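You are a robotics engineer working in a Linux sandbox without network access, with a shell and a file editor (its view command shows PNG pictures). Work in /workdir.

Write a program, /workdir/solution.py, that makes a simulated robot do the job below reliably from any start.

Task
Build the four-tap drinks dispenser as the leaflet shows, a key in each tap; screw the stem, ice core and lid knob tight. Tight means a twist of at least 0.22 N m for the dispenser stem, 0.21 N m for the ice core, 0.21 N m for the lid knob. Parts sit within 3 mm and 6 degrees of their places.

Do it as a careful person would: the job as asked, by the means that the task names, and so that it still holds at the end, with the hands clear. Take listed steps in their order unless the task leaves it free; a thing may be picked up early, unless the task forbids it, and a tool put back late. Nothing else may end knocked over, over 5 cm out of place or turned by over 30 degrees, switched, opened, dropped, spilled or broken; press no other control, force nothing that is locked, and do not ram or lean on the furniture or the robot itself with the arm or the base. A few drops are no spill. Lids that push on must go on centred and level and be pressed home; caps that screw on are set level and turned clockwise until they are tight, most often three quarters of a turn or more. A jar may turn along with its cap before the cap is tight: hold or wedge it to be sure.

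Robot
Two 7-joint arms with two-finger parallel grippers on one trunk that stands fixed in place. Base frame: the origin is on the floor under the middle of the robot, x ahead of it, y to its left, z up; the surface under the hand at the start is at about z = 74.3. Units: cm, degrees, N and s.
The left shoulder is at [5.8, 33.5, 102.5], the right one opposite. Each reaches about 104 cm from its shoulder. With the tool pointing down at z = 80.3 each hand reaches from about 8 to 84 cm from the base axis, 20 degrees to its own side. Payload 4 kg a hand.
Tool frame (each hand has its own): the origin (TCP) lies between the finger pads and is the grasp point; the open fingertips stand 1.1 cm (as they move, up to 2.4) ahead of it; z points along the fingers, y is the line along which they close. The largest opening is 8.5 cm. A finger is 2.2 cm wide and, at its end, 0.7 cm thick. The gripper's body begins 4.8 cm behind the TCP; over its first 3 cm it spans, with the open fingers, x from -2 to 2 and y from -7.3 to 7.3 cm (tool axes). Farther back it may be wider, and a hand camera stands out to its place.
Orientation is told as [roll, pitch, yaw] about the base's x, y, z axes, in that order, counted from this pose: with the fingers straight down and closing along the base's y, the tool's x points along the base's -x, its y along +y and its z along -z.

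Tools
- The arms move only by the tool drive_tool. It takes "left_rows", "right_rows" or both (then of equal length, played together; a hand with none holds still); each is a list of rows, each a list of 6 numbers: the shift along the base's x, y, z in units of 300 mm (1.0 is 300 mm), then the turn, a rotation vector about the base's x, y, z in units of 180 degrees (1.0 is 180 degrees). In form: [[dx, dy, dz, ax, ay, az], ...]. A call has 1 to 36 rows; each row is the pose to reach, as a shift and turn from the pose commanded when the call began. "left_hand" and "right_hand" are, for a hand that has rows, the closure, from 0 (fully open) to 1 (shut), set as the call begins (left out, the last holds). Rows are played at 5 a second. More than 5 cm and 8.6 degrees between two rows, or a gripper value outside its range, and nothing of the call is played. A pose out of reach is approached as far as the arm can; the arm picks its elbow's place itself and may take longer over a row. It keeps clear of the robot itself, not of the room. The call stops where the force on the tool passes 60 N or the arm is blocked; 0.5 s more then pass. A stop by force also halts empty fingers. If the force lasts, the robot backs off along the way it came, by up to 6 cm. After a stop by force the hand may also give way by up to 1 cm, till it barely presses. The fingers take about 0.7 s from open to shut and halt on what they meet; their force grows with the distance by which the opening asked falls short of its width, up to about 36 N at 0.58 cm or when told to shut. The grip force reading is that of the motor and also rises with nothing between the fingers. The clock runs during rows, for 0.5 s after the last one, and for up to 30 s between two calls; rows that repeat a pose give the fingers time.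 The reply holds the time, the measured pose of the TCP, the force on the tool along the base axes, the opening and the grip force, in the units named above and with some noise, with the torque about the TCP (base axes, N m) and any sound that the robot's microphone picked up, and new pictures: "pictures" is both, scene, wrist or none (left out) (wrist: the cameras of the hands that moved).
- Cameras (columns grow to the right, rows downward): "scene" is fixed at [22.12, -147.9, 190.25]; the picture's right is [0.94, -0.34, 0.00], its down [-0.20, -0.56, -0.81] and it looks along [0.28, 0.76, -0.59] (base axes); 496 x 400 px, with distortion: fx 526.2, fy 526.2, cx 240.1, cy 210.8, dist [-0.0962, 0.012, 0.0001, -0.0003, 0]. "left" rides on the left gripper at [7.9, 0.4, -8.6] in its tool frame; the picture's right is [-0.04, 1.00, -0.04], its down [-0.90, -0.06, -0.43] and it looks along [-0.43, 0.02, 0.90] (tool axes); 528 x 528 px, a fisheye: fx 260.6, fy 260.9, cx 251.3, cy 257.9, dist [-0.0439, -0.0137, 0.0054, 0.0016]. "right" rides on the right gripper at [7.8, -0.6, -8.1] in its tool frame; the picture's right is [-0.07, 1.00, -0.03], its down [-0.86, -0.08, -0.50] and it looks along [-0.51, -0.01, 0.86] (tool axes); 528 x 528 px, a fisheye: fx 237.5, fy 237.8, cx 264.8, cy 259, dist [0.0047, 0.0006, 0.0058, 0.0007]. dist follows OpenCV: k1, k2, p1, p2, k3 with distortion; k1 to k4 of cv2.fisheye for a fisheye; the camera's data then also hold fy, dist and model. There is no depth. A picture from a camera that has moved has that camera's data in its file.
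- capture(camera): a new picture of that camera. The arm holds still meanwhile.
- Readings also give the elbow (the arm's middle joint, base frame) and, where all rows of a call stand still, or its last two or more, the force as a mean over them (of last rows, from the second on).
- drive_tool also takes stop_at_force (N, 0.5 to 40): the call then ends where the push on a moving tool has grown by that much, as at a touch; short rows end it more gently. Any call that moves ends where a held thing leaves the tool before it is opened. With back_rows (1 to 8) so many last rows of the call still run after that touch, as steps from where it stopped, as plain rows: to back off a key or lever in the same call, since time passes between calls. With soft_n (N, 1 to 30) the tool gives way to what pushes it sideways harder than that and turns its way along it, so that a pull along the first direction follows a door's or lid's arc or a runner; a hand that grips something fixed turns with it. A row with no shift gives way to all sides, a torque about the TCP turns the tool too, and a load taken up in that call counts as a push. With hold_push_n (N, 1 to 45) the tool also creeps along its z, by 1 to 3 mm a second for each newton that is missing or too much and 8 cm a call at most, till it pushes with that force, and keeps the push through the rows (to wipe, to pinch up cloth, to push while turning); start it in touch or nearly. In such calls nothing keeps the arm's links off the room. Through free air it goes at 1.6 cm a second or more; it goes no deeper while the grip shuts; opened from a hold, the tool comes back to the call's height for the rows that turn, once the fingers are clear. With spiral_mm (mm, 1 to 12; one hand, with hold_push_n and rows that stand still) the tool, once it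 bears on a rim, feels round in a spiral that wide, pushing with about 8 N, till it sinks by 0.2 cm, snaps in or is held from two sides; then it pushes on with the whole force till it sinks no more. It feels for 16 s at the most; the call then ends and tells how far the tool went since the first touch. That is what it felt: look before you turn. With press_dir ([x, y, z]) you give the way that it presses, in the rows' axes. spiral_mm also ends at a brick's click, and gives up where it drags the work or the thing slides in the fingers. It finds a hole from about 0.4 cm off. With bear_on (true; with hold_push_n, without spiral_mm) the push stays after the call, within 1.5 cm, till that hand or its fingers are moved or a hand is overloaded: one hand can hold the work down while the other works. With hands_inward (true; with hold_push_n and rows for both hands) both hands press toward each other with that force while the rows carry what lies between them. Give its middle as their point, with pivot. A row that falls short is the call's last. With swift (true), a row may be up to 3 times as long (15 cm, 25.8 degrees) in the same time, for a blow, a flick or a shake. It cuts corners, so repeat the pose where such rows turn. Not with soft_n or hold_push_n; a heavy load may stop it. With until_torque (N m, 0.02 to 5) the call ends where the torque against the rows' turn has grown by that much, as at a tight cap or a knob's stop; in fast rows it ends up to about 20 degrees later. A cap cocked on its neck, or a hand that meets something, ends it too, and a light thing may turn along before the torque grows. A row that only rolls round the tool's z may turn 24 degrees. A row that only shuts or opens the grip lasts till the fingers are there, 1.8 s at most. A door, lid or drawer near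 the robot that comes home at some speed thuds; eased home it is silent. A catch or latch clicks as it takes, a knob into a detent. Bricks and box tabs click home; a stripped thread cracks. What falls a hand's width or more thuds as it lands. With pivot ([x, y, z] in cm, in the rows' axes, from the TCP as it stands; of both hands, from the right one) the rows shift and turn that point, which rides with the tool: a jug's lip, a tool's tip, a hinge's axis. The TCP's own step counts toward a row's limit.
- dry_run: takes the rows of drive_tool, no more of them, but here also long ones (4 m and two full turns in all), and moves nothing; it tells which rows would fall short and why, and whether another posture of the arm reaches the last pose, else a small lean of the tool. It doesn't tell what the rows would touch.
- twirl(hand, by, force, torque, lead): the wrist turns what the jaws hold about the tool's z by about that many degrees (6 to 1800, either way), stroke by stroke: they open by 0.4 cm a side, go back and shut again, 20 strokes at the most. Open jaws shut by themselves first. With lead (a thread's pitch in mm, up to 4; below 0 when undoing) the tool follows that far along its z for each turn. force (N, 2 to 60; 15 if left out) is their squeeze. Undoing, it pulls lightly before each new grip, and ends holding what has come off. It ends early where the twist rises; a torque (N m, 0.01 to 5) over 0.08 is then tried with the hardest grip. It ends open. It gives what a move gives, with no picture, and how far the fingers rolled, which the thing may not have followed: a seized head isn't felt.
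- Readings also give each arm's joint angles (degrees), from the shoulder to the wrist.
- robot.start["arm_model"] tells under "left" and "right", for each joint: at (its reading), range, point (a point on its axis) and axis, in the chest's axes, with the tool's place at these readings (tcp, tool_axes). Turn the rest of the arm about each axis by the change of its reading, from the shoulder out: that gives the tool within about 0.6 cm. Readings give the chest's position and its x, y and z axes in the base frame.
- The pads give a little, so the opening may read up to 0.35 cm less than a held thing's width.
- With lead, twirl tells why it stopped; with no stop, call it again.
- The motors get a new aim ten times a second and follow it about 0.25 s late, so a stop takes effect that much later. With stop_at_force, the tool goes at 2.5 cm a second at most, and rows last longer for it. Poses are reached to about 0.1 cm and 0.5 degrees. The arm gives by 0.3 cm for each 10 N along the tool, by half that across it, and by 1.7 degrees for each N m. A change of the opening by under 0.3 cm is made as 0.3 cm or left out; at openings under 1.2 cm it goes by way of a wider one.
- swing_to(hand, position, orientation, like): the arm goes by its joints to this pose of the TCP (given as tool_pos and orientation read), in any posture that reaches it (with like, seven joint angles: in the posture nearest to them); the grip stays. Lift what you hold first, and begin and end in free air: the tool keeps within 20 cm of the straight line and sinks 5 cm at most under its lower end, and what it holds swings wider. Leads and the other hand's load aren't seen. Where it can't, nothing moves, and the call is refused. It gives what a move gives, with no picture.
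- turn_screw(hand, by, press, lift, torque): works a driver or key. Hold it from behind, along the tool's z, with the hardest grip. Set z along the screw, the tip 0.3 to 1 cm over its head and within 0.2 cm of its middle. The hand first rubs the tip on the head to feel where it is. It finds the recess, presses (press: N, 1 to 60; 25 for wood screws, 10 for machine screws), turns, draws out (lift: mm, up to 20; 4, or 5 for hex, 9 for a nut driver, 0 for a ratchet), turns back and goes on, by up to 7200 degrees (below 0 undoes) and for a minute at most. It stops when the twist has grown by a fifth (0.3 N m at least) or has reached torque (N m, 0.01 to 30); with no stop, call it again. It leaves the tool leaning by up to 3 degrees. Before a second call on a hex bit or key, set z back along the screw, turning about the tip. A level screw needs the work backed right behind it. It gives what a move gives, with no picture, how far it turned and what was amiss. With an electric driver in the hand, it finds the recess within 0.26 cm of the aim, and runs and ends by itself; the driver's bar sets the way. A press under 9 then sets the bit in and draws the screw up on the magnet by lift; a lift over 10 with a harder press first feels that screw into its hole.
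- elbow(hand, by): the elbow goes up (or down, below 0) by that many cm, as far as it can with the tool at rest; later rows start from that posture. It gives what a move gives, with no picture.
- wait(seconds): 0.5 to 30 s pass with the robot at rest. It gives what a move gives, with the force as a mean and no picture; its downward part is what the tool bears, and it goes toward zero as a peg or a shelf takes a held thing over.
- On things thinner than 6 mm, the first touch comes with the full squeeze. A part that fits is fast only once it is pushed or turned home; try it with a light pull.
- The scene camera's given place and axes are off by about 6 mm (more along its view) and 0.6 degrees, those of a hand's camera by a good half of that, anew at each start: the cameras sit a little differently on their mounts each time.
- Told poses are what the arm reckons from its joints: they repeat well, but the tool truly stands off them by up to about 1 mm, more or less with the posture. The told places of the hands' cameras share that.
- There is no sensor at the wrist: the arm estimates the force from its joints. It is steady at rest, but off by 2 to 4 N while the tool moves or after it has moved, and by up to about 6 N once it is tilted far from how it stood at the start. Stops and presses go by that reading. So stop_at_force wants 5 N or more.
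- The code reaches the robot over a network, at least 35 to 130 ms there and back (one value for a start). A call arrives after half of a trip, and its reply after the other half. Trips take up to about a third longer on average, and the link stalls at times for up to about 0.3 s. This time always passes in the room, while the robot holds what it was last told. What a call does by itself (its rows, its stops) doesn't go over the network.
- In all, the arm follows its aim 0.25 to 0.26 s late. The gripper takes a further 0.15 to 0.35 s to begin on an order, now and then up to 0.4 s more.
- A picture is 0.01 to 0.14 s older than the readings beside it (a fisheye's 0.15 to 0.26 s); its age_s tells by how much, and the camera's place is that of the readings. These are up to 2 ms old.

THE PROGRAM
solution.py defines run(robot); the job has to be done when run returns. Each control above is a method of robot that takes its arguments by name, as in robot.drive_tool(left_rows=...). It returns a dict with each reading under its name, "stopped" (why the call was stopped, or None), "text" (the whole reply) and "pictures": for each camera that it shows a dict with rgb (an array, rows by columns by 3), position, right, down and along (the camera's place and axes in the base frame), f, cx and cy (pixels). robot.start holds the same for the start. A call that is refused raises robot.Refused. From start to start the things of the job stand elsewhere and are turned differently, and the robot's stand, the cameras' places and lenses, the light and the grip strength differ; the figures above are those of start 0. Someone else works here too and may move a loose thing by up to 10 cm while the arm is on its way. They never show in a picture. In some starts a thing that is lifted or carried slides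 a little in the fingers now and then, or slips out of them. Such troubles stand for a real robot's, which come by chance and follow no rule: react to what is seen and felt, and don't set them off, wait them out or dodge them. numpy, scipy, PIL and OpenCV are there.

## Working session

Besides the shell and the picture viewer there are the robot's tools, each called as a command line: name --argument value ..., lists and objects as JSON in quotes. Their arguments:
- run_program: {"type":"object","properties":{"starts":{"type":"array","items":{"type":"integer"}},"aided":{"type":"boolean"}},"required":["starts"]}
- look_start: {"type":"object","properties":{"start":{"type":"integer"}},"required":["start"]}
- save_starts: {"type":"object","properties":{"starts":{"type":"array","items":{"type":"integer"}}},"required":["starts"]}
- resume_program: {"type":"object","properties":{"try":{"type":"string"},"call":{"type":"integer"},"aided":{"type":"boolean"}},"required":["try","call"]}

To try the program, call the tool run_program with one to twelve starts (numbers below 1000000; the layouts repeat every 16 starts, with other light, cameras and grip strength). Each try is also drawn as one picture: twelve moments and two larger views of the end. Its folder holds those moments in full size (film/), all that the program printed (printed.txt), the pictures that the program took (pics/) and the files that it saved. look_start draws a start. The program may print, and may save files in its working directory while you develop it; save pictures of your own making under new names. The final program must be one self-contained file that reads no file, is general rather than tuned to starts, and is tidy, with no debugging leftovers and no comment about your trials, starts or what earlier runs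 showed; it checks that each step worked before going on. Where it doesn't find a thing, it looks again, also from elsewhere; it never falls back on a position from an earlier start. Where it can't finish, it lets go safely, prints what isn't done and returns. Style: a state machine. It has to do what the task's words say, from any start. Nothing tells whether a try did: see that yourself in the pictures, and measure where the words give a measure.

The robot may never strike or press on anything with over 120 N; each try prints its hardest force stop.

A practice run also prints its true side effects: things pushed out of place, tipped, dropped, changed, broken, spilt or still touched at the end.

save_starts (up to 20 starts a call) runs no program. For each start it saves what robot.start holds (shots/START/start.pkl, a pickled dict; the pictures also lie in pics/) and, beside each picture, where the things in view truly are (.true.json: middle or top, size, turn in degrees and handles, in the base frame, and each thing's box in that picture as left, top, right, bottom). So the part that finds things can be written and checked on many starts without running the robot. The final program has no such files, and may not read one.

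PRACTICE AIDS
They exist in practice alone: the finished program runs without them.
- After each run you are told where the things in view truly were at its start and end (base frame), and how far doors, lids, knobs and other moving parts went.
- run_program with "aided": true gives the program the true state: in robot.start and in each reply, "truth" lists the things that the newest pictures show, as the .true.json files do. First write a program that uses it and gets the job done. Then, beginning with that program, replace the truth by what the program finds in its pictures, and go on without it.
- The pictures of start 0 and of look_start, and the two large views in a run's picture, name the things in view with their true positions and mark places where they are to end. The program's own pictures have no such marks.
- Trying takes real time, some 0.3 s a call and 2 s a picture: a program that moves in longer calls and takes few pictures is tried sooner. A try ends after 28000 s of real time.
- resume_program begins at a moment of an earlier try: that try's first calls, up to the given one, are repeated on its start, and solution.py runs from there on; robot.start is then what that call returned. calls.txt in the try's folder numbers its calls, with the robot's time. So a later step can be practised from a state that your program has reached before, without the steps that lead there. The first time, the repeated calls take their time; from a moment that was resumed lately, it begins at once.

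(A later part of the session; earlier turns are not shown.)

```bash
cd /workdir/dev; cat src/80_machine.py; cat harness.py; cat build.sh
```

```text
# ---------------------------------------------------------------- the state machine

# Hand poses (x, y, z, yaw, tilt) of the left and the right arm from which the table is surveyed.
SURVEY = [((50, 30, 104, 170, 28), (50, -22, 104, 190, 28)),
          ((76, 30, 103, 180, 28), (74, -26, 104, 180, 28)),
          ((74, 2, 103, 165, 30), (74, -56, 104, 170, 28)),
          ((54, 0, 102, 160, 20), (52, -54, 102, 170, 20)),
          ((60, 12, 98, 60, 0), (60, -40, 98, 70, 0)),
          ((62, 24, 96, 170, 0), (62, -28, 96, 190, 0)),
          ((60, 16, 98, 280, 0), (60, -22, 98, 310, 0))]
ELBOW_UP = {"left": [-10, 2, -10, 112, -6, 38, 12], "right": [-5, 4, -20, 111, 8, 38, -12]}
SEARCH = [(55, -62), (78, -58), (82, -34), (56, -38), (56, -14), (82, -10), (56, 10), (82, 14), (80, 38), (56, 34)]
MOST_STROKES = 8
MOST_SETBACKS = 4


def hand_pose(x, y, z, yaw, tilt):
    return frame([x, y, z], tool_axes(yaw, tilt))


class State(Enum):
    SURVEY = auto()
    PLAN = auto()
    FIND = auto()
    APPROACH = auto()
    GRASP = auto()
    DRAW = auto()
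    LIFT = auto()
    AIM = auto()
    LOWER = auto()
    SCREW = auto()
    RELEASE = auto()
    CHECK = auto()
    RECOVER = auto()
    FINISH = auto()
    DONE = auto()


class Builder:
    """The state machine. Each state is a method that returns the next state."""

    def __init__(self, robot):
        self.body = Body(robot)
        self.arm = self.body.arms[1]
        self.scene = self.planner = self.move = None
        self.held = None          # the pose of the part in the hand, in the tool's frame
        self.origin = None        # where that part was taken from
        self.misses = 0           # how often it failed to go in since then
        self.setbacks = Counter()
        self.sought = set()       # kinds that a search of the whole table did not turn up

    def run(self):
        state = State.SURVEY
        while state is not State.DONE:
            try:
                state = getattr(self, state.name.lower())()
            except Setback as setback:
                print(f"{self.step.kind}, {state.name.lower()}: {setback}")
                self.setbacks[self.progress] += 1
                if isinstance(setback, Slipped):
                    self.held = None
                if state is State.FINISH:
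                    state = State.DONE
                else:
                    state = State.RECOVER if self.setbacks[self.progress] < MOST_SETBACKS + 4 else State.FINISH

    # ------------------------------------------------------------ helpers

    @property
    def progress(self):
        return len(self.scene.built) if self.scene else 0

    @property
    def step(self):
        return LEAFLET[min(self.progress, len(LEAFLET) - 1)]

    @property
    def part(self):
        return PARTS[self.move.thing.kind]

    @property
    def width(self):
        return self.part.width * self.scene.size

    @property
    def missing(self):
        """The kinds of which fewer parts are known than the leaflet shows."""
        return set(Counter(part.kind for part in LEAFLET) - Counter(thing.kind for thing in self.scene.things))

    def carried(self):
        """The held part, brought up to date with the hand."""
        self.move.thing.pose = self.arm.pose @ self.held
        return self.move.thing

    def balls(self, arm):
        """The hand's balls, with those of what it holds."""
        balls = np.vstack([hand_balls(round(gap, 1)) for gap in {arm.gap, max(arm.gap, FULL_GAP * (1 - arm.closure))}])
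        if self.held is None or arm is not self.arm:
            return balls
        skin = self.move.thing.moved(self.held).point(self.move.thing.shape.skin)
        return np.vstack([balls, np.c_[skin, np.full(len(skin), 0.2)]])

    def obstacles(self, roaming=0.0):
        return self.scene.pillars([] if self.held is None else [self.move.thing], roaming)

    def route(self, goal, arm=None):
        arm = arm or self.arm
        return arm.route(goal, self.balls(arm), self.obstacles(ROAMING))

    def raised(self, pose, least, roaming=0.0):
        """The pose, raised by at least so much and till the hand is clear of everything."""
        return shifted(pose, UP * max(least, lift_needed(pose[None], self.balls(self.arm), self.obstacles(roaming), 1.0)[0]))

    def down_to(self, pose):
        """Rows' poses that go level till they are over a nearby pose, and then straight down on it."""
        return straight(self.arm.aim, shifted(pose, max((self.arm.aim - pose)[2, 3], 0.6) * UP), pose) + [pose]

    def park(self, arm):
        goal = hand_pose(34, 56 * arm.outward, 108, 180 + 30 * arm.outward, 5)
        if apart(arm.pose, goal) > 2:
            arm.go(self.route(goal, arm))

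    def take_arm(self, arm):
        """Work with this arm, with the other one out of its way."""
        for other in self.body.arms:
            if other is not arm:
                self.park(other)
        self.arm = arm

    def open_hand(self, by):
        self.arm.ask_gap(self.width + by)
        self.arm.stay(4)

    def shut_hand(self, **options):
        self.arm.ask_gap(self.width - 0.25 if self.part.soft else 0)
        self.arm.stay(6, **options)
        if abs(self.arm.gap - self.width) > 0.35:
            raise Setback("the fingers did not close on it")

    def look_around(self, point):
        """Three pictures of the table round a point."""
        self.take_arm(min(self.body.arms, key=lambda arm: np.linalg.norm(point - arm.shoulder)))
        arm, views, out = self.arm, [], bearing(point - self.arm.shoulder)
        arm.ask_gap(0)
        for side in (-1, 0, 1):
            x, y, _ = point - 12 * heading(out + 65 * side)
            pose = arm.within_reach(hand_pose(x, y, self.scene.table.z + 21, out + 180 + 25 * side, 26), EASY_REACH)
            views.append(arm.look(self.route(arm.within_reach(self.raised(pose, 0, ROAMING), FULL_REACH))))
        return views

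    def vantage(self, aligned, target):
        """A pose near the aligned one from which the held part leaves the target's top in sight."""
        back = -heading(bearing(aligned[:3, 0]))
        marks = target.top + np.array([1.2 * heading(a) - z * UP for a in range(0, 360, 60) for z in (0, 1.5)])
        for distance in range(0, 15, 2):
            pose = shifted(self.raised(aligned, 0), distance * back)
            view, part = self.arm.last_view.from_pose(pose), self.move.thing.moved(pose @ self.held)
            solids = [solid.hides(part.local(marks), part.local(view.eye)) for solid in part.shape.solids]
            if view.sees(marks).all() and not np.any(solids):
                break
        return self.raised(pose, 0)

    def check_hold(self, view):
        """See whether the part has slid in the fingers, and if so, how it sits now."""
        if self.arm.gap < self.width - 0.35:
            raise Slipped("it is no longer in the fingers")
        pinch = place(view.tool, (fingertip(self.width) - 0.7) * UP)
        self.held = np.linalg.inv(view.tool) @ refit_held(self.carried(), view, pinch, self.part.play).pose

    # ------------------------------------------------------------ states

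    def survey(self):
        """Look over the whole table with both hands, calibrate their cameras and find the parts."""
        arms, views = self.body.arms, []
        for arm, pose in zip(arms, SURVEY[0]):
            arm.swing(hand_pose(*pose), ELBOW_UP[arm.side])
            arm.ask_gap(0)
        for poses in SURVEY:
            goals = {arm: hand_pose(*pose) for arm, pose in zip(arms, poses)}
            self.body.play({arm: eased(partial(between, arm.aim, goal, spin=arm.spin_to(goal))) + [goal] * 2
                            for arm, goal in goals.items()}, pictures="wrist")
            views += [arm.view() for arm in arms]
        self.scene = Scene(views, {arm.side: arm.mount for arm in arms})
        self.planner = Planner(self.scene, arms)
        return State.PLAN

    def plan(self):
        """Choose the next move toward the leaflet's next step."""
        self.move = None
        if self.progress == len(LEAFLET) or self.setbacks[self.progress] >= MOST_SETBACKS:
            return State.FINISH
        things = [thing for thing in self.scene.loose if thing.kind == self.step.kind]
        if not things or self.missing - self.sought:
            return State.FIND
        move = self.planner.advance(things)
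        if move is None:
            raise Setback("no hand can get at it")
        self.take_arm(move.arm)
        self.move = move
        return State.APPROACH

    def find(self):
        """Look again for the missing parts: round where they were last, then all over the table."""
        scene = self.scene
        for point in [thing.middle for thing in scene.lost] + [np.r_[xy, scene.table.z] for xy in SEARCH]:
            if self.missing:
                views = self.look_around(point)
                scene.review(views)
                scene.discover([guess for kind in sorted(self.missing) for guess in scene.upright(kind)], views, 6)
        scene.lost, self.sought, self.planner.site = [], self.missing, None
        if not any(thing.kind == self.step.kind for thing in scene.loose):
            raise Setback("it was not found")
        return State.PLAN

    def approach(self):
        """Come over the part and see exactly where it is now, and that its neighbours have stayed."""
        arm, move, scene, thing = self.arm, self.move, self.scene, self.move.thing
        arm.ask_gap(max(self.width + OPENING, 6.5))
        for roaming in (ROAMING, 0):
            pose = self.raised(thing.pose @ move.grip, 4.0, roaming)
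            if roaming or np.linalg.norm((arm.aim - pose)[:3, 3]) > 1.5:
                view = arm.look(self.route(arm.within_reach(pose, FULL_REACH)) if roaming else straight(arm.aim, pose))
                scene.review([view], [thing])
                seen = settle(thing, [view], 1.0, scene.near(thing))
                if seen.match < LEAST_MATCH:
                    scene.lose(thing)
                if scene.lost:
                    return State.PLAN
                thing.pose = seen.pose
        if thing.kind == "foot" and apart(thing.pose, move.goal) < 0.8:
            scene.build(thing)
            return State.PLAN
        return State.GRASP

    def grasp(self):
        """Close the fingers on the part, and see how it sits in them."""
        arm, thing, pose = self.arm, self.move.thing, self.move.thing.pose @ self.move.grip
        arm.ask_gap(self.width + OPENING)
        over = shifted(pose, (arm.aim - pose)[2, 3] * UP)
        arm.go(straight(arm.aim, over) + [over] * 3)
        arm.go(straight(arm.aim, pose), stop_at_force=12)
        self.shut_hand(pictures="wrist")
        view, closing = arm.view(), pose[:3, 1]
        self.origin, self.misses = thing.pose, 0
        thing.pose = shifted(thing.pose, closing * (closing @ (arm.pose - pose)[:3, 3]))
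        if not self.part.rim:
            spread = np.array([0.1, 0.1, 0, 0.3, 0.3, 3 if thing.shape.folds else 0])
            thing.pose = refine(thing, [view], spread, self.scene.near(thing), pivot=thing.at).pose
        self.held = np.linalg.inv(arm.pose) @ thing.pose
        self.check_hold(view)
        return State.DRAW if self.move.drawn else State.LIFT

    def draw(self):
        """Slide the part along the table."""
        self.arm.go(straight(self.arm.aim, shifted(self.arm.aim, (self.move.goal - self.origin)[:3, 3])))
        return State.RELEASE

    def lift(self):
        """Lift the part straight up and see that it has come along."""
        self.check_hold(self.arm.look(straight(self.arm.aim, shifted(self.arm.aim, 3.5 * UP))))
        return State.AIM

    def aim(self):
        """Carry the part to where the camera sees both it and its goal, and measure both."""
        move, scene = self.move, self.scene
        aligned = move.goal @ np.linalg.inv(self.held)
        if not (move.to_seat and scene.built):
            self.check_hold(self.arm.look(self.route(self.raised(aligned, 3.0))))
            return State.LOWER
        support = scene.named(self.part.support)
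        target = Thing("tap", frame([*move.goal[:2, 3], support.at[2]]), scene.size) if self.part.kind == "key" else support
        view = self.arm.look(self.route(self.vantage(aligned, target)))
        self.check_hold(view)
        hiding = [self.carried()] + scene.built[scene.built.index(support) + 1:]
        seen = settle(support, [view], 0.6, hiding)
        if seen.match < LEAST_MATCH:
            raise Setback(f"the {support.kind} is not where it was")
        change = seen.pose @ np.linalg.inv(support.pose)
        for thing in scene.built[scene.built.index(support) if target is not support else 0:]:
            thing.pose = change @ thing.pose
        move.goal = change @ move.goal
        if target is not support:
            tap = settle(target.moved(change @ target.pose), [view], 0.15, hiding)
            move.goal[:2, 3] = tap.at[:2]
        return State.LOWER

    def lower(self):
        """Line the part up over its goal and bring it down gently till it bears."""
        arm, move, part = self.arm, self.move, self.part
        home = move.goal @ np.linalg.inv(self.held)
        start = shifted(home, ((part.entry - part.seat) * self.scene.size + 0.6 if move.to_seat else 2.0) * UP)
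        home[2, 3] += part.runs * self.scene.size * move.to_seat
        arm.go(self.down_to(start))
        miss = (move.goal[:3, 3] - self.carried().at) * [1, 1, 0]
        arm.follow([shifted(arm.aim, miss - z * UP) for z in np.arange(0.1, (arm.pose - home)[2, 3] + 0.45, 0.2)],
                   stop_at_force=6)
        slack = 0.65 if part.twist and move.to_seat else 0.3
        if (arm.pose - home)[2, 3] > slack and move.to_seat and part.feel:
            arm.stay(3, hold_push_n=8, spiral_mm=3, press_dir=[0, 0, -1])
        if (arm.pose - home)[2, 3] > slack:
            raise Setback("it caught on the way down")
        return State.SCREW if part.twist and move.to_seat else State.RELEASE

    def screw(self):
        """Turn the part clockwise, stroke by stroke, till it holds more than the twist asked for."""
        arm, start, axis = self.arm, self.arm.pose, self.move.goal[:2, 3]
        self.held = None
        angles = np.arange(0, np.clip(arm.roll + ROLL_LIMIT, 40, 150), ROW_TURN)
        arm.follow([turned(arm.aim, -angle * UP, np.r_[axis, 0]) for angle in angles], hold_push_n=5)
        for _ in range(MOST_STROKES):
            if abs(wrap(yaw_and_tilt(arm.pose)[0] - yaw_and_tilt(start)[0])) > 70:
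                axis = pivot_between(start, arm.pose)
            loaded = arm.read("ft_torque")[2]
            self.open_hand(1.4)
            if loaded - arm.read("ft_torque")[2] > self.part.twist + 0.05:
                return State.CHECK
            centred = frame([*axis, arm.pose[2, 3]], tool_axes(yaw_and_tilt(arm.pose)[0]))
            back = rolled(centred, arm.roll - ROLL_LIMIT)
            for path in (back[:1], back, back[-1:]):
                arm.go(path)
            self.shut_hand()
            start = arm.pose
            if arm.follow(rolled(arm.aim, 270), hold_push_n=5, until_torque=0.3):
                arm.follow(straight(arm.aim, rolled(arm.aim, 12)[-1]))
        raise Setback("it did not get tight")

    def release(self):
        self.carried()
        self.held = None
        self.open_hand(1.2)
        return State.CHECK

    def check(self):
        """Rise from the part and see that it stays where it belongs."""
        arm, move, scene = self.arm, self.move, self.scene
        move.thing.pose = move.goal
        view = arm.look(straight(arm.aim, self.raised(arm.aim, 4.0)))
        seen = settle(move.thing, [view], 0.6, scene.near(move.thing))
        if seen.match < LEAST_MATCH or (move.to_seat and apart(seen.pose, move.goal) > 0.35):
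            raise Setback("it is not in its place")
        move.thing.pose = seen.pose
        if move.to_seat:
            scene.build(move.thing)
        return State.PLAN

    def recover(self):
        """After a setback: aim a held part anew or take it back; else let go, rise and look for it."""
        arm, move = self.arm, self.move
        if move is None:
            return State.PLAN if self.scene else State.SURVEY
        if self.held is None:
            self.open_hand(OPENING)
            move.thing.pose = frame([*(arm.pose @ np.linalg.inv(move.grip))[:2, 3], self.scene.table.z])
            arm.go(straight(arm.aim, arm.within_reach(self.raised(arm.aim, 4.0), FULL_REACH)))
            self.scene.lose(move.thing)
            return State.PLAN
        self.misses += 1
        if self.misses >= 3 or self.setbacks[self.progress] >= MOST_SETBACKS:
            move.goal, move.to_seat = self.origin, False
        arm.go(straight(arm.aim, self.raised(arm.aim, 1.0)))
        return State.AIM

    def finish(self):
        """Take the hands clear and tell what is left undone."""
        undone = [part.kind for part in LEAFLET[self.progress:]]
        print("Not done: " + ", ".join(undone) if undone else "The dispenser is built.")
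        if self.held is not None:
            self.arm.follow(straight(self.arm.aim, shifted(self.arm.aim, -30 * UP)), stop_at_force=6)
            self.release()
        for arm in self.body.arms if self.scene else ():
            self.park(arm)
        return State.DONE


def run(robot):
    Builder(robot).run()


# ================================================================ practice harness (not part of the program)
import pickle, os, traceback, time as _time
_LOG = open('log.txt', 'w', buffering=1)
_NAMES = {'dispenser foot':'foot','tap key':'key','rubber seal':'seal','glass globe':'globe','strainer ring':'strainer','dispenser lid':'lid','dispenser stem':'stem','lid knob':'knob'}
np.set_printoptions(precision=2, suppress=True, linewidth=200)
import builtins
def _log(*a): builtins.print(*a, file=_LOG)
def print(t):
    _log('PRINT', t)
    if t.startswith(('Not done', 'The disp')): builtins.print(t[:40])
_ST = dict(n=0, shots=0, b=None, state='', truth=None)
_call = Body.call
def call(self, control, **a):
    _ST['n'] += 1
    try: return _call(self, control, **a)
    finally:
        r = self.reply; h = a.get('hand') or ('right' if 'right_rows' in a else 'left')
        if r.get('pictures'): _ST['truth'] = r.get('truth')
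        extra = {k: v for k, v in r.items() if not k.startswith(('left', 'right', 'chest', 'time_s', 'text', 'truth', 'pictures', 'stopped', 'stops so', 'arm_model'))}
        opts = {k: v for k, v in a.items() if not k.startswith(('left', 'right', 'pictures', 'hand', 'like', 'position', 'orientation'))}
        _log(f"   c{_ST['n']} t{r['time_s']} {h[0]} {len(a.get(h + '_rows', [])) or control} {opts or ''} {r[h + '_tool_pos']} {r[h + '_orientation']} F{r[h + '_ft_force']} T{r[h + '_ft_torque']} g{r[h + '_finger_gap']}/{r[h + '_grasp_force']} q{np.round(r[h + '_joint angles']).astype(int).tolist()} {r['stopped'] or ''} {extra or ''}".replace(', ', ' '))
Body.call = call
_view = Arm.view
def view(self):
    b = _ST['b']; v = _view(self); v.number = _ST['shots']; _ST['shots'] += 1
    with open('shots.pk', 'ab') as f:
        pickle.dump(dict(side=self.side, picture=dict(self.body.reply['pictures'][self.side]), tool=self.pose, gap=self.gap, truth=self.body.reply.get('truth'), mount=self.mount.copy(), state=_ST['state'], call=_ST['n'],
                         kind=b.move.thing.kind if b.move else None, held=b.held, goal=b.move.goal if b.move else None, size=b.scene.size if b.scene else 1, z=b.scene.table.z if b.scene else 0,
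                         things=[(t.kind, t.pose, 'b' if t in b.scene.built else 'l' if t in b.scene.loose else 'f', bool(b.move) and t is b.move.thing) for t in b.scene.things] if b.scene else []), f)
    return v
Arm.view = view
def _err(t):
    c = [x for x in _ST['truth'] or [] if _NAMES.get(x['name'], x['name']) == t.kind]
    if not c: return ''
    x = min(c, key=lambda x: np.linalg.norm(x['centre'] - t.middle))
    return f"err{t.middle - x['centre']} tilt {x['tilt']}"
_settle = settle
def settle(thing, views, *a, **k):
    r = _settle(thing, views, *a, **k)
    if _ST['state'] not in ('survey', 'find') and (not _ST.get('rev') or r.match < .3): _log(f"   fit v{[v.number for v in views]} {r.kind} m{r.match:.2f} d{r.at - thing.at} {_err(r)}")
    return r
_review = Scene.review
def review(self, *a):
    _ST['rev'] = 1; _review(self, *a); _ST['rev'] = 0
Scene.review = review
_refit = refit_held
def refit_held(thing, view, *a):
    r = _refit(thing, view, *a); R = view.tool[:3, :3]
    _log(f"   hold v{view.number} {r.kind} m{match(thing, [view]):.2f} {_err(thing)}" + ('' if r is thing else f" SLID m{r.match:.2f} d{(r.middle - thing.middle) @ R} a{turn_vector(r.pose[:3, :3] @ thing.pose[:3, :3].T) @ R} {_err(r)}"))
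    return r
def _wrap(name):
    f = getattr(Builder, name)
    def g(self):
        _ST['b'] = self; _ST['state'] = name; t0 = _time.process_time()
        try: r = f(self)
        except Exception as e:
            _log(f'!! {name} {self.step.kind}: {e!r}')
            if not isinstance(e, Setback): _log(traceback.format_exc())
            raise
        m = self.move
        if name == 'survey': _log('SURVEY', round(self.scene.size, 3), round(self.scene.table.z, 2), [a.mount for a in self.body.arms], ' '.join(f'{t.kind[-4:]} {t.match:.2f}' for t in self.scene.things))
        elif name == 'plan' and r is State.APPROACH: _log(f"PLAN {m.thing.kind} {m.arm.side} {m.thing.at} -> {'seat' if m.to_seat else 'spot'} {m.goal[:3, 3]} tilt {np.linalg.norm(yaw_and_tilt(m.grip)[1]):.0f} cost {m.cost:.1f}")
        elif name in ('find', 'recover'): _log(f' {name.upper()} -> {r.name} cpu {_time.process_time() - t0:.0f}')
        return r
    setattr(Builder, name, g)
for _s in State:
    if hasattr(Builder, _s.name.lower()): _wrap(_s.name.lower())
#!/bin/sh
# build.sh: dev/sol.py only; build.sh dev: solution.py with harness; build.sh final: clean solution.py
cd /workdir && cat dev/src/*.py > dev/sol.py
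[ "$1" = dev ] && cat dev/sol.py dev/harness.py > solution.py
[ "$1" = final ] && cp dev/sol.py solution.py
python -m py_compile dev/sol.py; rm -rf dev/__pycache__
```

```bash
cd /workdir/dev; cat lab.py v.py lg.py ev.sh sub.py; ls /workdir; ls /workdir/* -d; ./ev.sh 021 | cut -c1-150 | grep -v PLAN | head -60
```

```text
import sys,pickle,glob,os; sys.path.insert(0,'/workdir/dev')
from sol import *
import sol
np.set_printoptions(precision=2,suppress=True,linewidth=200)
def shots(run): return pickle.load(open(f'/workdir/runs/{run}/shots.pkl','rb'))
def view(s,mount=np.zeros(6)):
    if 'picture' in s: return View(s['picture'],s['side'],s['tool'],s['gap'],mount)
    h=s['cam']; r=s['read']
    return View(s,h,frame(r[h+'_tool_pos'],Rotation.from_euler('xyz',r[h+'_orientation'],degrees=True).as_matrix()@FINGERS_DOWN),r[h+'_finger_gap'],mount)
def show(ims,n,name='m'):
    ims=[np.clip(i,0,255).astype(np.uint8) for i in ims]; ims=[i if i.ndim==3 else np.dstack([i]*3) for i in ims]
    h=max(i.shape[0] for i in ims); w=max(i.shape[1] for i in ims)
    ims=[cv2.copyMakeBorder(i,0,h-i.shape[0],0,w-i.shape[1],0) for i in ims]
    while len(ims)%n: ims.append(np.zeros_like(ims[0]))
    cv2.imwrite(f'/workdir/pics/{name}.png',np.vstack([np.hstack(ims[i:i+n]) for i in range(0,len(ims),n)])[...,::-1])
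NAMES={'dispenser foot':'foot','drip pan':'drip pan','drip grid':'drip grid','tap ring':'tap ring','tap key':'key','rubber seal':'seal','glass globe':'globe','strainer ring':'strainer','dispenser lid':'lid','dispenser stem':'stem','ice core':'ice core','lid knob':'knob','key block':'key block'}
from truth import truth
def true_size(s):
    T={t['name']:t for t in truth(s)}; T0={t['name']:t for t in truth(0)}
    f=lambda T:sum(T[n]['size'][0] for n in('drip pan','drip grid','tap ring','dispenser foot','dispenser lid','glass globe'))+T['ice core']['size'][2]+T['dispenser stem']['size'][2]
    return f(T)/f(T0)
def true_things(tr,size):
    return [Thing(NAMES[t['name']],frame([*t['centre'][:2],t['foot_top_z'][0]],turn(UP*t['yaw'])),size) for t in tr if t['name'] in NAMES]
def overlay(v,things,px=440,others=(),pad=14):
    P=np.vstack([v.project(t.point(t.shape.skin)) for t in things[:1]]); lo=P.min(0)-pad; hi=P.max(0)+pad; w=(hi-lo).max(); lo=(lo+hi)/2-w/2; k=px/w
    im=cv2.warpAffine(v.rgb,np.array([[k,0,-lo[0]*k],[0,k,-lo[1]*k]]),(px,px),flags=cv2.INTER_CUBIC); im=np.clip(im,0,255).astype(np.uint8)
    for t,col in zip(things,[(255,0,255),(0,255,255),(255,0,0)]*9):
        for p in v.project(t.edges(v,[o for o in others if o is not t])[0]): cv2.circle(im,tuple(np.round((p-lo)*k*8).astype(int)),8,col,-1,cv2.LINE_AA,3)
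    return im
def pk(run):
    out=[]; 
    with open(glob.glob(f'/workdir/runs/{run}/shots.pk')[0],'rb') as f:
        while True:
            try: out.append(pickle.load(f))
            except EOFError: return out
_shots=shots
def shots(run): return _shots(run) if os.path.exists(f'/workdir/runs/{run}/shots.pkl') else [s for s in pk(run) if s['state']=='survey']
def pv(s): return view(s,s['mount'])
def mine(s):
    t=[Thing(k,p,s['size']) for k,p,w,m in s['things'] if m]
    if t and s['held'] is not None: t[0].pose=s['tool']@s['held']
    return t
"""v.py run:n,n,... [run:n..] [-z]: pictures of a run (with -z zoomed on the part with its overlay)"""
from lab import *
ims=[]; Z='-z' in sys.argv
for a in sys.argv[1:]:
    if ':' not in a: continue
    run,ns=a.split(':'); S=pk(run.replace('_','_start'))
    for n in map(int,ns.split(',')):
        s=S[n]; im=overlay(pv(s),mine(s),400,pad=30) if Z and mine(s) else s['picture']['rgb'].copy()
        cv2.putText(im,f"{run}:{n} {s['state']} {s['kind']}",(4,14),0,.45,(255,255,0)); ims.append(im)
show(ims,min(4,len(ims)))
"""lg.py run pattern before after [nth]: compact log lines round the nth match"""
import sys,re
run,pat,b,a=sys.argv[1:5]; n=int(sys.argv[5]) if len(sys.argv)>5 else 0
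L=open(f"/workdir/runs/{run.replace('_','_start')}/log.txt").read().split('\n')
i=[k for k,l in enumerate(L) if re.search(pat,l)][n]
for l in L[max(0,i-int(b)):i+int(a)+1]:
    if '-q' not in sys.argv: l=re.sub(r' q\[.*? (-?\d+)\]',r' q\1',l)
    l=re.sub(r'stopped in row (\d+) \(\w+ hand\): ',r'STOP\1 ',l); l=re.sub(r"[{}']| t\d+\.\d|; the commanded.*|stop_at_|hold_|until_",'',l)
    print(re.sub(' +',' ',l)[:190])
#!/bin/sh
for d in /workdir/runs/$1_*; do echo "== ${d##*/}: $(tail -1 $d/printed.txt)"; grep -E "^!!|FIND|SLID|spiral" $d/log.txt | grep -v "${2:-XXX}" | sed -E "s/Setback|Slipped//; s/ \{'hold_push.*(stopped in row|$)/ spiral/; s/ +/ /g; s/stopped in row [0-9]+ \([a-z ]+\)://" | cut -c1-150; done
def sub(p,*pairs):
    p='/workdir/dev/src/'+p; s=open(p).read()
    for a,b in pairs:
        assert s.count(a)==1,(p,a,s.count(a)); s=s.replace(a,b)
    open(p,'w').write(s)
def cut(p,a,b,new):
    p='/workdir/dev/src/'+p; s=open(p).read(); i=s.index(a); j=s.index(b,i) if b else len(s)
    open(p,'w').write(s[:i]+new+s[j:])
dev
pics
runs
shots
solution.py
start0
/workdir/dev
/workdir/pics
/workdir/runs
/workdir/shots
/workdir/solution.py
/workdir/start0
== 021_start0: Not done: key, key, key, key, seal, glob
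!! aim foot: ('it slipped out of the fingers')
 hold v26 drip pan m0.53 err[-0.35 -0.15 -0.02] tilt 0 SLID m0.83 d[ 0.28 -0. -0.07] a[-0.49 1.36 -1.91] err[-0.09 -0.08 0.1 ] tilt 0
 hold v46 tap ring m0.14 err[0.05 0.03 1.06] tilt 4 SLID m0.45 d[-0.76 0. 0.54] a[ 0. -6.93 -0. ] err[-0.1 -0.01 0.15] tilt 4
 c100 t314.1 r 3 spiral
 hold v50 key m0.25 err[-0.01 -0.05 0. ] tilt 0 SLID m0.37 d[-0.15 -0. -0.01] a[ 0. -6.38 0. ] err[-0.07 -0.18 -0.01] tilt 0
 hold v52 key m0.27 err[-0.09 -0.18 -0.03] tilt 6 SLID m0.49 d[-0.19 0. -0.02] a[-0. -8.06 0. ] err[-0.18 -0.34 -0.06] tilt 6
!! lower key: ('it caught on the way down')
!! lower key: ('it caught on the way down')
!! lower key: ('it caught on the way down')
!! lower key: ('it caught on the way down')
!! lower key: ('it caught on the way down')
!! lower key: ('it caught on the way down')
!! lower key: ('it caught on the way down')
!! lower key: ('it caught on the way down')
== 021_start1: Not done: key, key, key, key, seal, glob
 hold v21 drip pan m0.55 err[-0.18 0.17 0.03] tilt 0 SLID m0.83 d[0.2 0.01 0.07] a[-0.46 -0.51 1.39] err[0. 0.06 0.03] tilt 0
 hold v22 drip pan m0.72 err[0.09 0.02 0.14] tilt 1 SLID m0.83 d[-0.06 0.01 0.08] a[-0.52 0.03 -0.44] err[0.06 0.03 0.05] tilt 1
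 hold v44 key m0.39 err[-0.15 -0.03 0.01] tilt 1 SLID m0.50 d[-0.23 0. 0.14] a[-0. -9.72 0. ] err[-0.32 -0.15 -0.17] tilt 1
!! lower key: ('it caught on the way down')
!! lower key: ('it caught on the way down')
!! lower key: ('it caught on the way down')
!! lower key: ('it caught on the way down')
!! lower key: ('it caught on the way down')
!! lower key: ('it caught on the way down')
!! lower key: ('it caught on the way down')
!! lower key: ('it caught on the way down')
== 021_start2: Not done: strainer, lid, knob
 hold v24 drip pan m0.39 err[ 0.63 0.22 -0.02] tilt 0 SLID m0.83 d[-0.56 0. -0.34] a[ 2.39 -0.81 -3.96] err[ 0. 0.05 -0.01] tilt 0
 hold v50 key m0.41 err[-0.12 0.22 0.02] tilt 1 SLID m0.53 d[-0.09 -0. 0.3 ] a[-0. -1.61 0. ] err[-0.13 0.25 -0.29] tilt 1
 hold v55 key m0.27 err[-0.01 0.01 -0.01] tilt 1 SLID m0.44 d[-0.18 0. 0.44] a[-0. -9.7 0. ] err[-0.18 0.06 -0.46] tilt 1
 hold v56 key m0.39 err[-0.07 -0.02 -0.45] tilt 10 SLID m0.49 d[ 0.14 -0. -0.47] a[-0. 2.25 0. ] err[-0.02 -0.01 0.04] tilt 10
!! lower key: ('it caught on the way down')
!! lower key: ('it caught on the way down')
!! lower key: ('it caught on the way down')
 hold v59 key m0.35 err[-0.04 0.04 0.05] tilt 7 SLID m0.49 d[ 0.17 -0. 0.35] a[-0. 12.22 0. ] err[ 0.16 -0.03 -0.27] tilt 7
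 hold v64 key m0.27 err[-0.05 0.01 -0.03] tilt 1 SLID m0.44 d[ 0.04 0. -0.39] a[-0. 2.15 0. ] err[-0.01 -0.01 0.35] tilt 1
 hold v65 key m0.37 err[-0.01 0.09 0.37] tilt 2 SLID m0.44 d[-0.08 0. 0.4 ] a[-0. -7.71 0. ] err[-0.1 0.07 -0.02] tilt 2
 hold v70 key m0.13 err[-0.04 -0.12 0.01] tilt 0 SLID m0.44 d[0.33 0. 0.17] a[ 0. 15.48 0. ] err[ 0.12 0.19 -0.1 ] tilt 0
 hold v71 key m0.20 err[-0.03 0.09 -0.11] tilt 16 SLID m0.40 d[-0.39 -0. -0.11] a[ -0. -15.58 -0. ] err[ 0.03 -0.28 0.04] tilt 16
 hold v75 key m0.14 err[-0.4 -0.11 -0.02] tilt 1 SLID m0.26 d[0.18 0. 0.55] a[-0. 14.6 -0. ] err[-0.06 0. -0.48] tilt 1
 hold v77 key m0.19 err[-0.21 0.02 -0.38] tilt 15 SLID m0.26 d[-0.5 -0. 0.36] a[ 0. -15.12 -0. ] err[-0.66 -0.08 -0.79] tilt 15
!! lower key: ('it caught on the way down')
!! lower key: ('it caught on the way down')
!! lower key: ('it caught on the way down')
 hold v85 key m0.28 err[-0.15 -0.08 0.01] tilt 0 SLID m0.41 d[ 0.29 -0. 0.25] a[ 0. 15.33 0. ] err[ 0.17 0.01 -0.19] tilt 0
 hold v86 key m0.24 err[ 0.04 0.08 -0.2 ] tilt 15 SLID m0.51 d[-0.37 0. 0.02] a[ -0. -15.21 0. ] err[-0.32 0.01 -0.19] tilt 15
 hold v94 globe m0.17 err[ 0.72 -0.51 -0.09] tilt 1 SLID m0.63 d[-0.72 -0.01 -0.29] a[ 5.18 -1.63 -6.63] err[ 0.2 0.02 -0.3 ] tilt 1
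!! lower strainer: ('it caught on the way down')
 hold v108 strainer m0.47 err[-0.08 -0.07 0.05] tilt 9 SLID m0.66 d[ 0.06 0. -0.13] a[ 0. 7.93 -0. ] err[-0.02 -0.05 0.18] tilt 9
!! lower strainer: ('it caught on the way down')
!! lower strainer: ('it caught on the way down')
!! lower strainer: ('it caught on the way down')
 hold v116 strainer m0.52 err[-0.09 0.01 0.02] tilt 5 SLID m0.64 d[ 0.02 -0. -0.02] a[-0. 3.51 -0. ] err[-0.07 0. 0.03] tilt 5
== 021_start3: Not done: key, key, key, key, seal, glob
 hold v17 foot m0.55 err[ 0.02 -0.05 -0.06] tilt 0 SLID m0.62 d[ 0.04 -0. -0.07] a[-0. 0.96 -0. ] err[ 0.02 -0.05 0.02] tilt 0
 hold v21 drip pan m0.45 err[ 0.33 0.1 -0.26] tilt 1 SLID m0.88 d[-0.24 0.03 -0.43] a[-3.09 0.01 1.74] err[-0.1 -0.05 -0.07] tilt 1
 c54 t168.9 r 3 spiral
 hold v45 key m0.15 err[-0.07 -0.13 -0.07] tilt 0 SLID m0.29 d[ 0.2 -0. 0.1] a[-0. 8.61 -0. ] err[ 0.01 0.07 -0.1 ] tilt 0
 hold v46 key m0.14 err[-0. 0.07 -0.18] tilt 9 SLID m0.35 d[ 0.06 -0. -0.91] a[ 0. -4.69 -0. ] err[-0.01 -0.05 0.72] tilt 9
```

```bash
cd /workdir/dev; python lg.py 021_0 'hold v50' 12 24; echo; python lg.py 021_4 'caught' 14 6; echo; python lg.py 021_2 'lower strainer' 14 3; python v.py 021_0:49,50,51,52 021_2:69,70,71,72 -z
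```

```text
 c100 r 3 push_n: 8 spiral_mm: 3 press_dir: [0 0 -1] [55.82 -62.48 88.92] [0.1 52.7 -161.8] F[-0.8 0.9 7.3] T[0.32 0.13 0.05] g4.77/35.1 q34 the right tool went since the first touch: [0.02 
 c101 r 4 [55.82 -62.48 88.92] [0.1 52.7 -161.8] F[0.7 0.8 0.3] T[0.2 0.24 -0.02] g6.03/0.1 q34 
 c102 r 4 [55.88 -62.54 92.53] [-0.4 52.2 -161.2] F[0.8 0.1 -0.1] T[0.24 0.33 -0.08] g6.03/0.0 q35 
 fit v[47] tap ring m0.51 d[ 0.08 -0.1 0. ] err[-0.03 -0.02 0.02] tilt 0
PLAN key right [ 56.22 -38.88 74.73] -> seat [ 63.1 -65.36 85.82] tilt 10 cost 3.3
 c103 r 15 [56.07 -39.04 89.22] [0.2 10.0 -118.6] F[-1.2 -0.2 -0.9] T[0.28 0.0 -0.05] g6.51/0.0 q34 
 fit v[48] key m0.53 d[-0.03 -0.12 -0. ] err[-0.01 -0.2 0. ] tilt 0
 c104 r 5 [56.13 -39.15 83.42] [0.1 10.0 -113.2] F[-1.3 -0.8 -0.6] T[0.39 -0.02 0.03] g6.51/0.1 q37 
 fit v[49] key m0.57 d[ 0.08 0.14 -0. ] err[ 0.07 -0.06 0. ] tilt 0
 c105 r 4 [56.22 -39.04 83.47] [0.2 10.0 -114.1] F[-1.2 -1.1 -1.1] T[0.44 0.0 0.08] g2.52/0.0 q36 
 c106 r 3 force: 12 [56.14 -39.03 79.52] [0.1 10.1 -114.1] F[-1.4 -0.9 -0.1] T[0.16 -0.07 -0.03] g2.52/0.0 q34 
 c107 r 6 [56.14 -39.03 79.54] [0.1 10.0 -114.1] F[-1.5 -0.8 0.1] T[0.16 -0.09 -0.03] g0.75/35.7 q34 
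 hold v50 key m0.25 err[-0.01 -0.05 0. ] tilt 0 SLID m0.37 d[-0.15 -0. -0.01] a[ 0. -6.38 0. ] err[-0.07 -0.18 -0.01] tilt 0
 c108 r 4 [56.12 -39.04 83.0] [-0.1 10.1 -114.2] F[1.2 0.0 -1.7] T[0.02 0.39 -0.31] g0.75/36.0 q36 
 hold v51 key m0.22 err[-0.1 -0.18 -0.05] tilt 0
 c109 r 17 [61.96 -67.42 93.5] [-0.1 16.3 -119.2] F[0.2 -0.4 0.4] T[0.13 0.26 0.0] g0.75/35.6 q79 
 hold v52 key m0.27 err[-0.09 -0.18 -0.03] tilt 6 SLID m0.49 d[-0.19 0. -0.02] a[-0. -8.06 0. ] err[-0.18 -0.34 -0.06] tilt 6
 fit v[52] tap ring m0.70 d[0.07 0. 0. ] err[ 0.05 -0.02 0.02] tilt 0
 fit v[52] tap m0.47 d[-0.01 -0.05 -0. ] 
 c110 r 6 [62.99 -65.83 92.9] [0.0 24.6 -116.9] F[0.9 -0.3 0.4] T[0.08 0.31 0.01] g0.75/35.8 q83 
 c111 r 14 force: 6 [63.07 -65.83 91.92] [0.0 24.6 -116.9] F[0.2 -1.5 0.9] T[0.26 0.2 0.1] g0.75/35.9 q83 STOP10 the force on the tool changed by as much as was asked
!! lower key: Setback(it caught on the way down)
PRINT key, lower: it caught on the way down
 c112 r 2 [63.06 -65.76 93.45] [0.0 24.6 -116.9] F[1.5 0.2 -0.9] T[0.17 0.23 0.1] g0.75/35.7 q83 
 RECOVER -> AIM cpu 0
 c113 r 7 [61.15 -69.33 93.49] [0.2 24.3 -117.3] F[-0.1 -0.8 -1.0] T[0.2 0.16 -0.09] g0.75/35.5 q87 
 hold v53 key m0.52 err[-0.19 -0.28 -0.11] tilt 14
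 fit v[53] tap ring m0.76 d[-0.11 0.01 0. ] err[-0.06 -0.11 0.02] tilt 0
 fit v[53] tap m0.56 d[ 0.07 0.03 -0. ] 
 c114 r 5 [62.97 -65.71 92.9] [0.2 24.3 -117.4] F[-0.3 -0.9 -0.5] T[0.15 0.14 -0.11] g0.75/35.7 q82 
 c115 r 14 force: 6 [62.96 -65.78 91.9] [0.2 24.3 -117.3] F[1.2 -0.1 0.2] T[0.15 0.25 -0.11] g0.75/35.8 q82 STOP9 the force on the tool changed by as much as was asked
!! lower key: Setback(it caught on the way down)
PRINT key, lower: it caught on the way down
 c116 r 2 [62.93 -65.76 93.48] [0.2 24.3 -117.3] F[1.6 -0.5 -0.8] T[0.05 0.21 -0.04] g0.75/35.3 q82 
 RECOVER -> AIM cpu 0
 c117 r 7 [61.11 -69.27 93.48] [0.1 24.7 -117.3] F[1.2 1.0 -1.3] T[0.01 0.24 0.1] g0.75/36.2 q88 
 hold v54 key m0.48 err[-0.23 -0.3 -0.12] tilt 15

 c10 l 16 [33.98 56.01 108.0] [0.1 5.0 -150.0] F[-0.4 -2.6 -0.6] T[0.47 -0.22 0.05] g0.0/28.2 q11 
PLAN foot right [ 74.2 -16.19 74.38] -> seat [ 54. -62. 74.38] tilt 45 cost 5.1
 c11 r 19 [73.25 -17.11 83.44] [-0.1 45.1 -135.0] F[-0.4 -2.8 1.5] T[0.27 -0.01 0.19] g6.51/0.0 q46 
 fit v[14] foot m0.64 d[-0. -0.11 0. ] err[-0. -0.1 -0.12] tilt 0
 c12 r 4 [73.31 -17.28 83.34] [-0.1 45.1 -135.0] F[-1.2 -2.3 1.5] T[0.14 -0.13 0.01] g4.11/0.0 q46 
 c13 r 4 force: 12 [73.22 -17.2 78.65] [-0.1 45.1 -135.0] F[-0.8 -1.0 1.1] T[0.05 0.08 -0.04] g4.11/0.1 q47 
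 c14 r 6 [73.2 -17.15 78.66] [-0.2 45.0 -134.9] F[-2.9 -0.3 0.5] T[0.09 -0.19 -0.3] g2.37/34.5 q47 
 hold v15 foot m0.62 err[-0.04 -0.01 -0.12] tilt 0
 c15 r 4 [73.29 -17.18 82.16] [-0.4 44.6 -135.2] F[-1.4 -1.6 -14.5] T[-0.12 0.15 -0.21] g2.37/34.4 q46 
 hold v16 foot m0.54 err[-0.06 -0.05 -0.13] tilt 0 SLID m0.63 d[ 0.21 -0. -0.21] a[-0. 0.42 -0. ] err[-0.06 -0.05 0.17] tilt 0
 c16 r 23 [52.73 -62.33 81.4] [-0.5 44.5 -165.2] F[0.8 -1.9 -15.3] T[0.11 0.28 0.26] g2.37/35.6 q62 
 hold v17 foot m0.66 err[-0.08 0. 0.21] tilt 0
 c17 r 4 [52.74 -62.39 80.05] [-0.5 44.4 -165.2] F[0.9 -0.9 -14.3] T[0.01 0.33 0.23] g2.37/35.2 q62 
 c18 r 11 force: 6 [52.66 -62.3 78.7] [-0.4 44.5 -165.1] F[1.2 -2.9 -12.4] T[0.22 0.26 0.45] g2.37/35.0 q63 STOP10 the force on the tool changed by as much as was asked
!! lower foot: Setback(it caught on the way down)
PRINT foot, lower: it caught on the way down
 c19 r 2 [52.66 -62.34 79.59] [-0.5 44.4 -165.3] F[-0.3 -3.7 -13.4] T[0.07 0.33 0.1] g2.37/35.1 q63 
 RECOVER -> AIM cpu 0
 c20 r 7 [52.74 -62.32 81.41] [-0.5 44.5 -165.2] F[0.8 -2.9 -13.9] T[0.08 0.39 0.44] g2.37/35.1 q62 
 hold v18 foot m0.64 err[-0.07 0.01 0.12] tilt 0
 c21 r 4 [52.76 -62.35 79.97] [-0.5 44.4 -165.3] F[-0.2 -1.1 -14.8] T[-0.14 0.23 0.09] g2.37/34.4 q62 

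PLAN strainer right [ 57.86 -65.55 74.04] -> seat [ 65. -28.09 87.96] tilt 0 cost 0.2
 c244 r 19 [57.9 -65.58 80.68] [-0.1 -0.1 164.8] F[-2.9 0.8 0.2] T[0.06 -0.45 -0.03] g6.57/0.1 q-4 
 fit v[104] strainer m0.74 d[-0.09 -0.11 0. ] err[-0.13 -0.06 -0.02] tilt 0
 c245 r 4 [57.74 -65.72 80.68] [-0.1 -0.1 164.8] F[-3.5 -0.7 -0.5] T[0.26 -0.48 -0.04] g5.89/0.0 q-3 
 c246 r 3 force: 12 [57.76 -65.69 76.72] [0.1 0.0 165.2] F[-2.9 -0.6 -1.0] T[0.02 -0.41 0.07] g5.89/0.1 q-5 
 c247 r 6 [57.81 -65.67 76.75] [0.1 0.0 165.2] F[-2.7 -0.1 -0.4] T[-0.03 -0.27 -0.01] g4.03/39.2 q-5 
 hold v105 strainer m0.67 err[-0.18 -0. -0.02] tilt 0
 c248 r 4 [57.81 -65.64 80.31] [0.1 0.0 165.2] F[-3.3 -0.3 -1.7] T[0.06 -0.37 -0.21] g4.03/39.1 q-4 
 hold v106 strainer m0.63 err[-0.18 0.03 0.04] tilt 0
 c249 r 20 [59.23 -29.62 100.92] [0.0 0.0 -164.9] F[-3.4 0.4 0.2] T[-0.01 -0.44 -0.01] g4.03/38.8 q-10 
 hold v107 strainer m0.61 err[-0.14 -0.09 0.05] tilt 0
 fit v[107] ice core m0.57 d[-0.12 0.02 -0. ] err[-0.22 -0.07 -0. ] tilt 0
 c250 r 6 [64.8 -27.96 100.56] [0.0 -0.1 -164.8] F[-8.3 1.0 4.3] T[-0.29 -0.28 0.15] g3.99/38.5 q-8 
 c251 r 26 force: 6 [64.99 -28.03 100.18] [0.2 0.2 -164.7] F[-8.3 -0.6 2.4] T[-0.08 -0.33 0.0] g3.99/38.1 q-8 STOP6 the force on the tool changed by as much as was asked
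!! lower strainer: Setback(it caught on the way down)
PRINT strainer, lower: it caught on the way down
 c252 r 2 [65.0 -28.09 101.0] [0.2 -0.3 -164.7] F[-8.0 -1.1 -1.5] T[-0.1 -0.53 -0.17] g3.99/38.3 q-7 
 RECOVER -> AIM cpu 0
```

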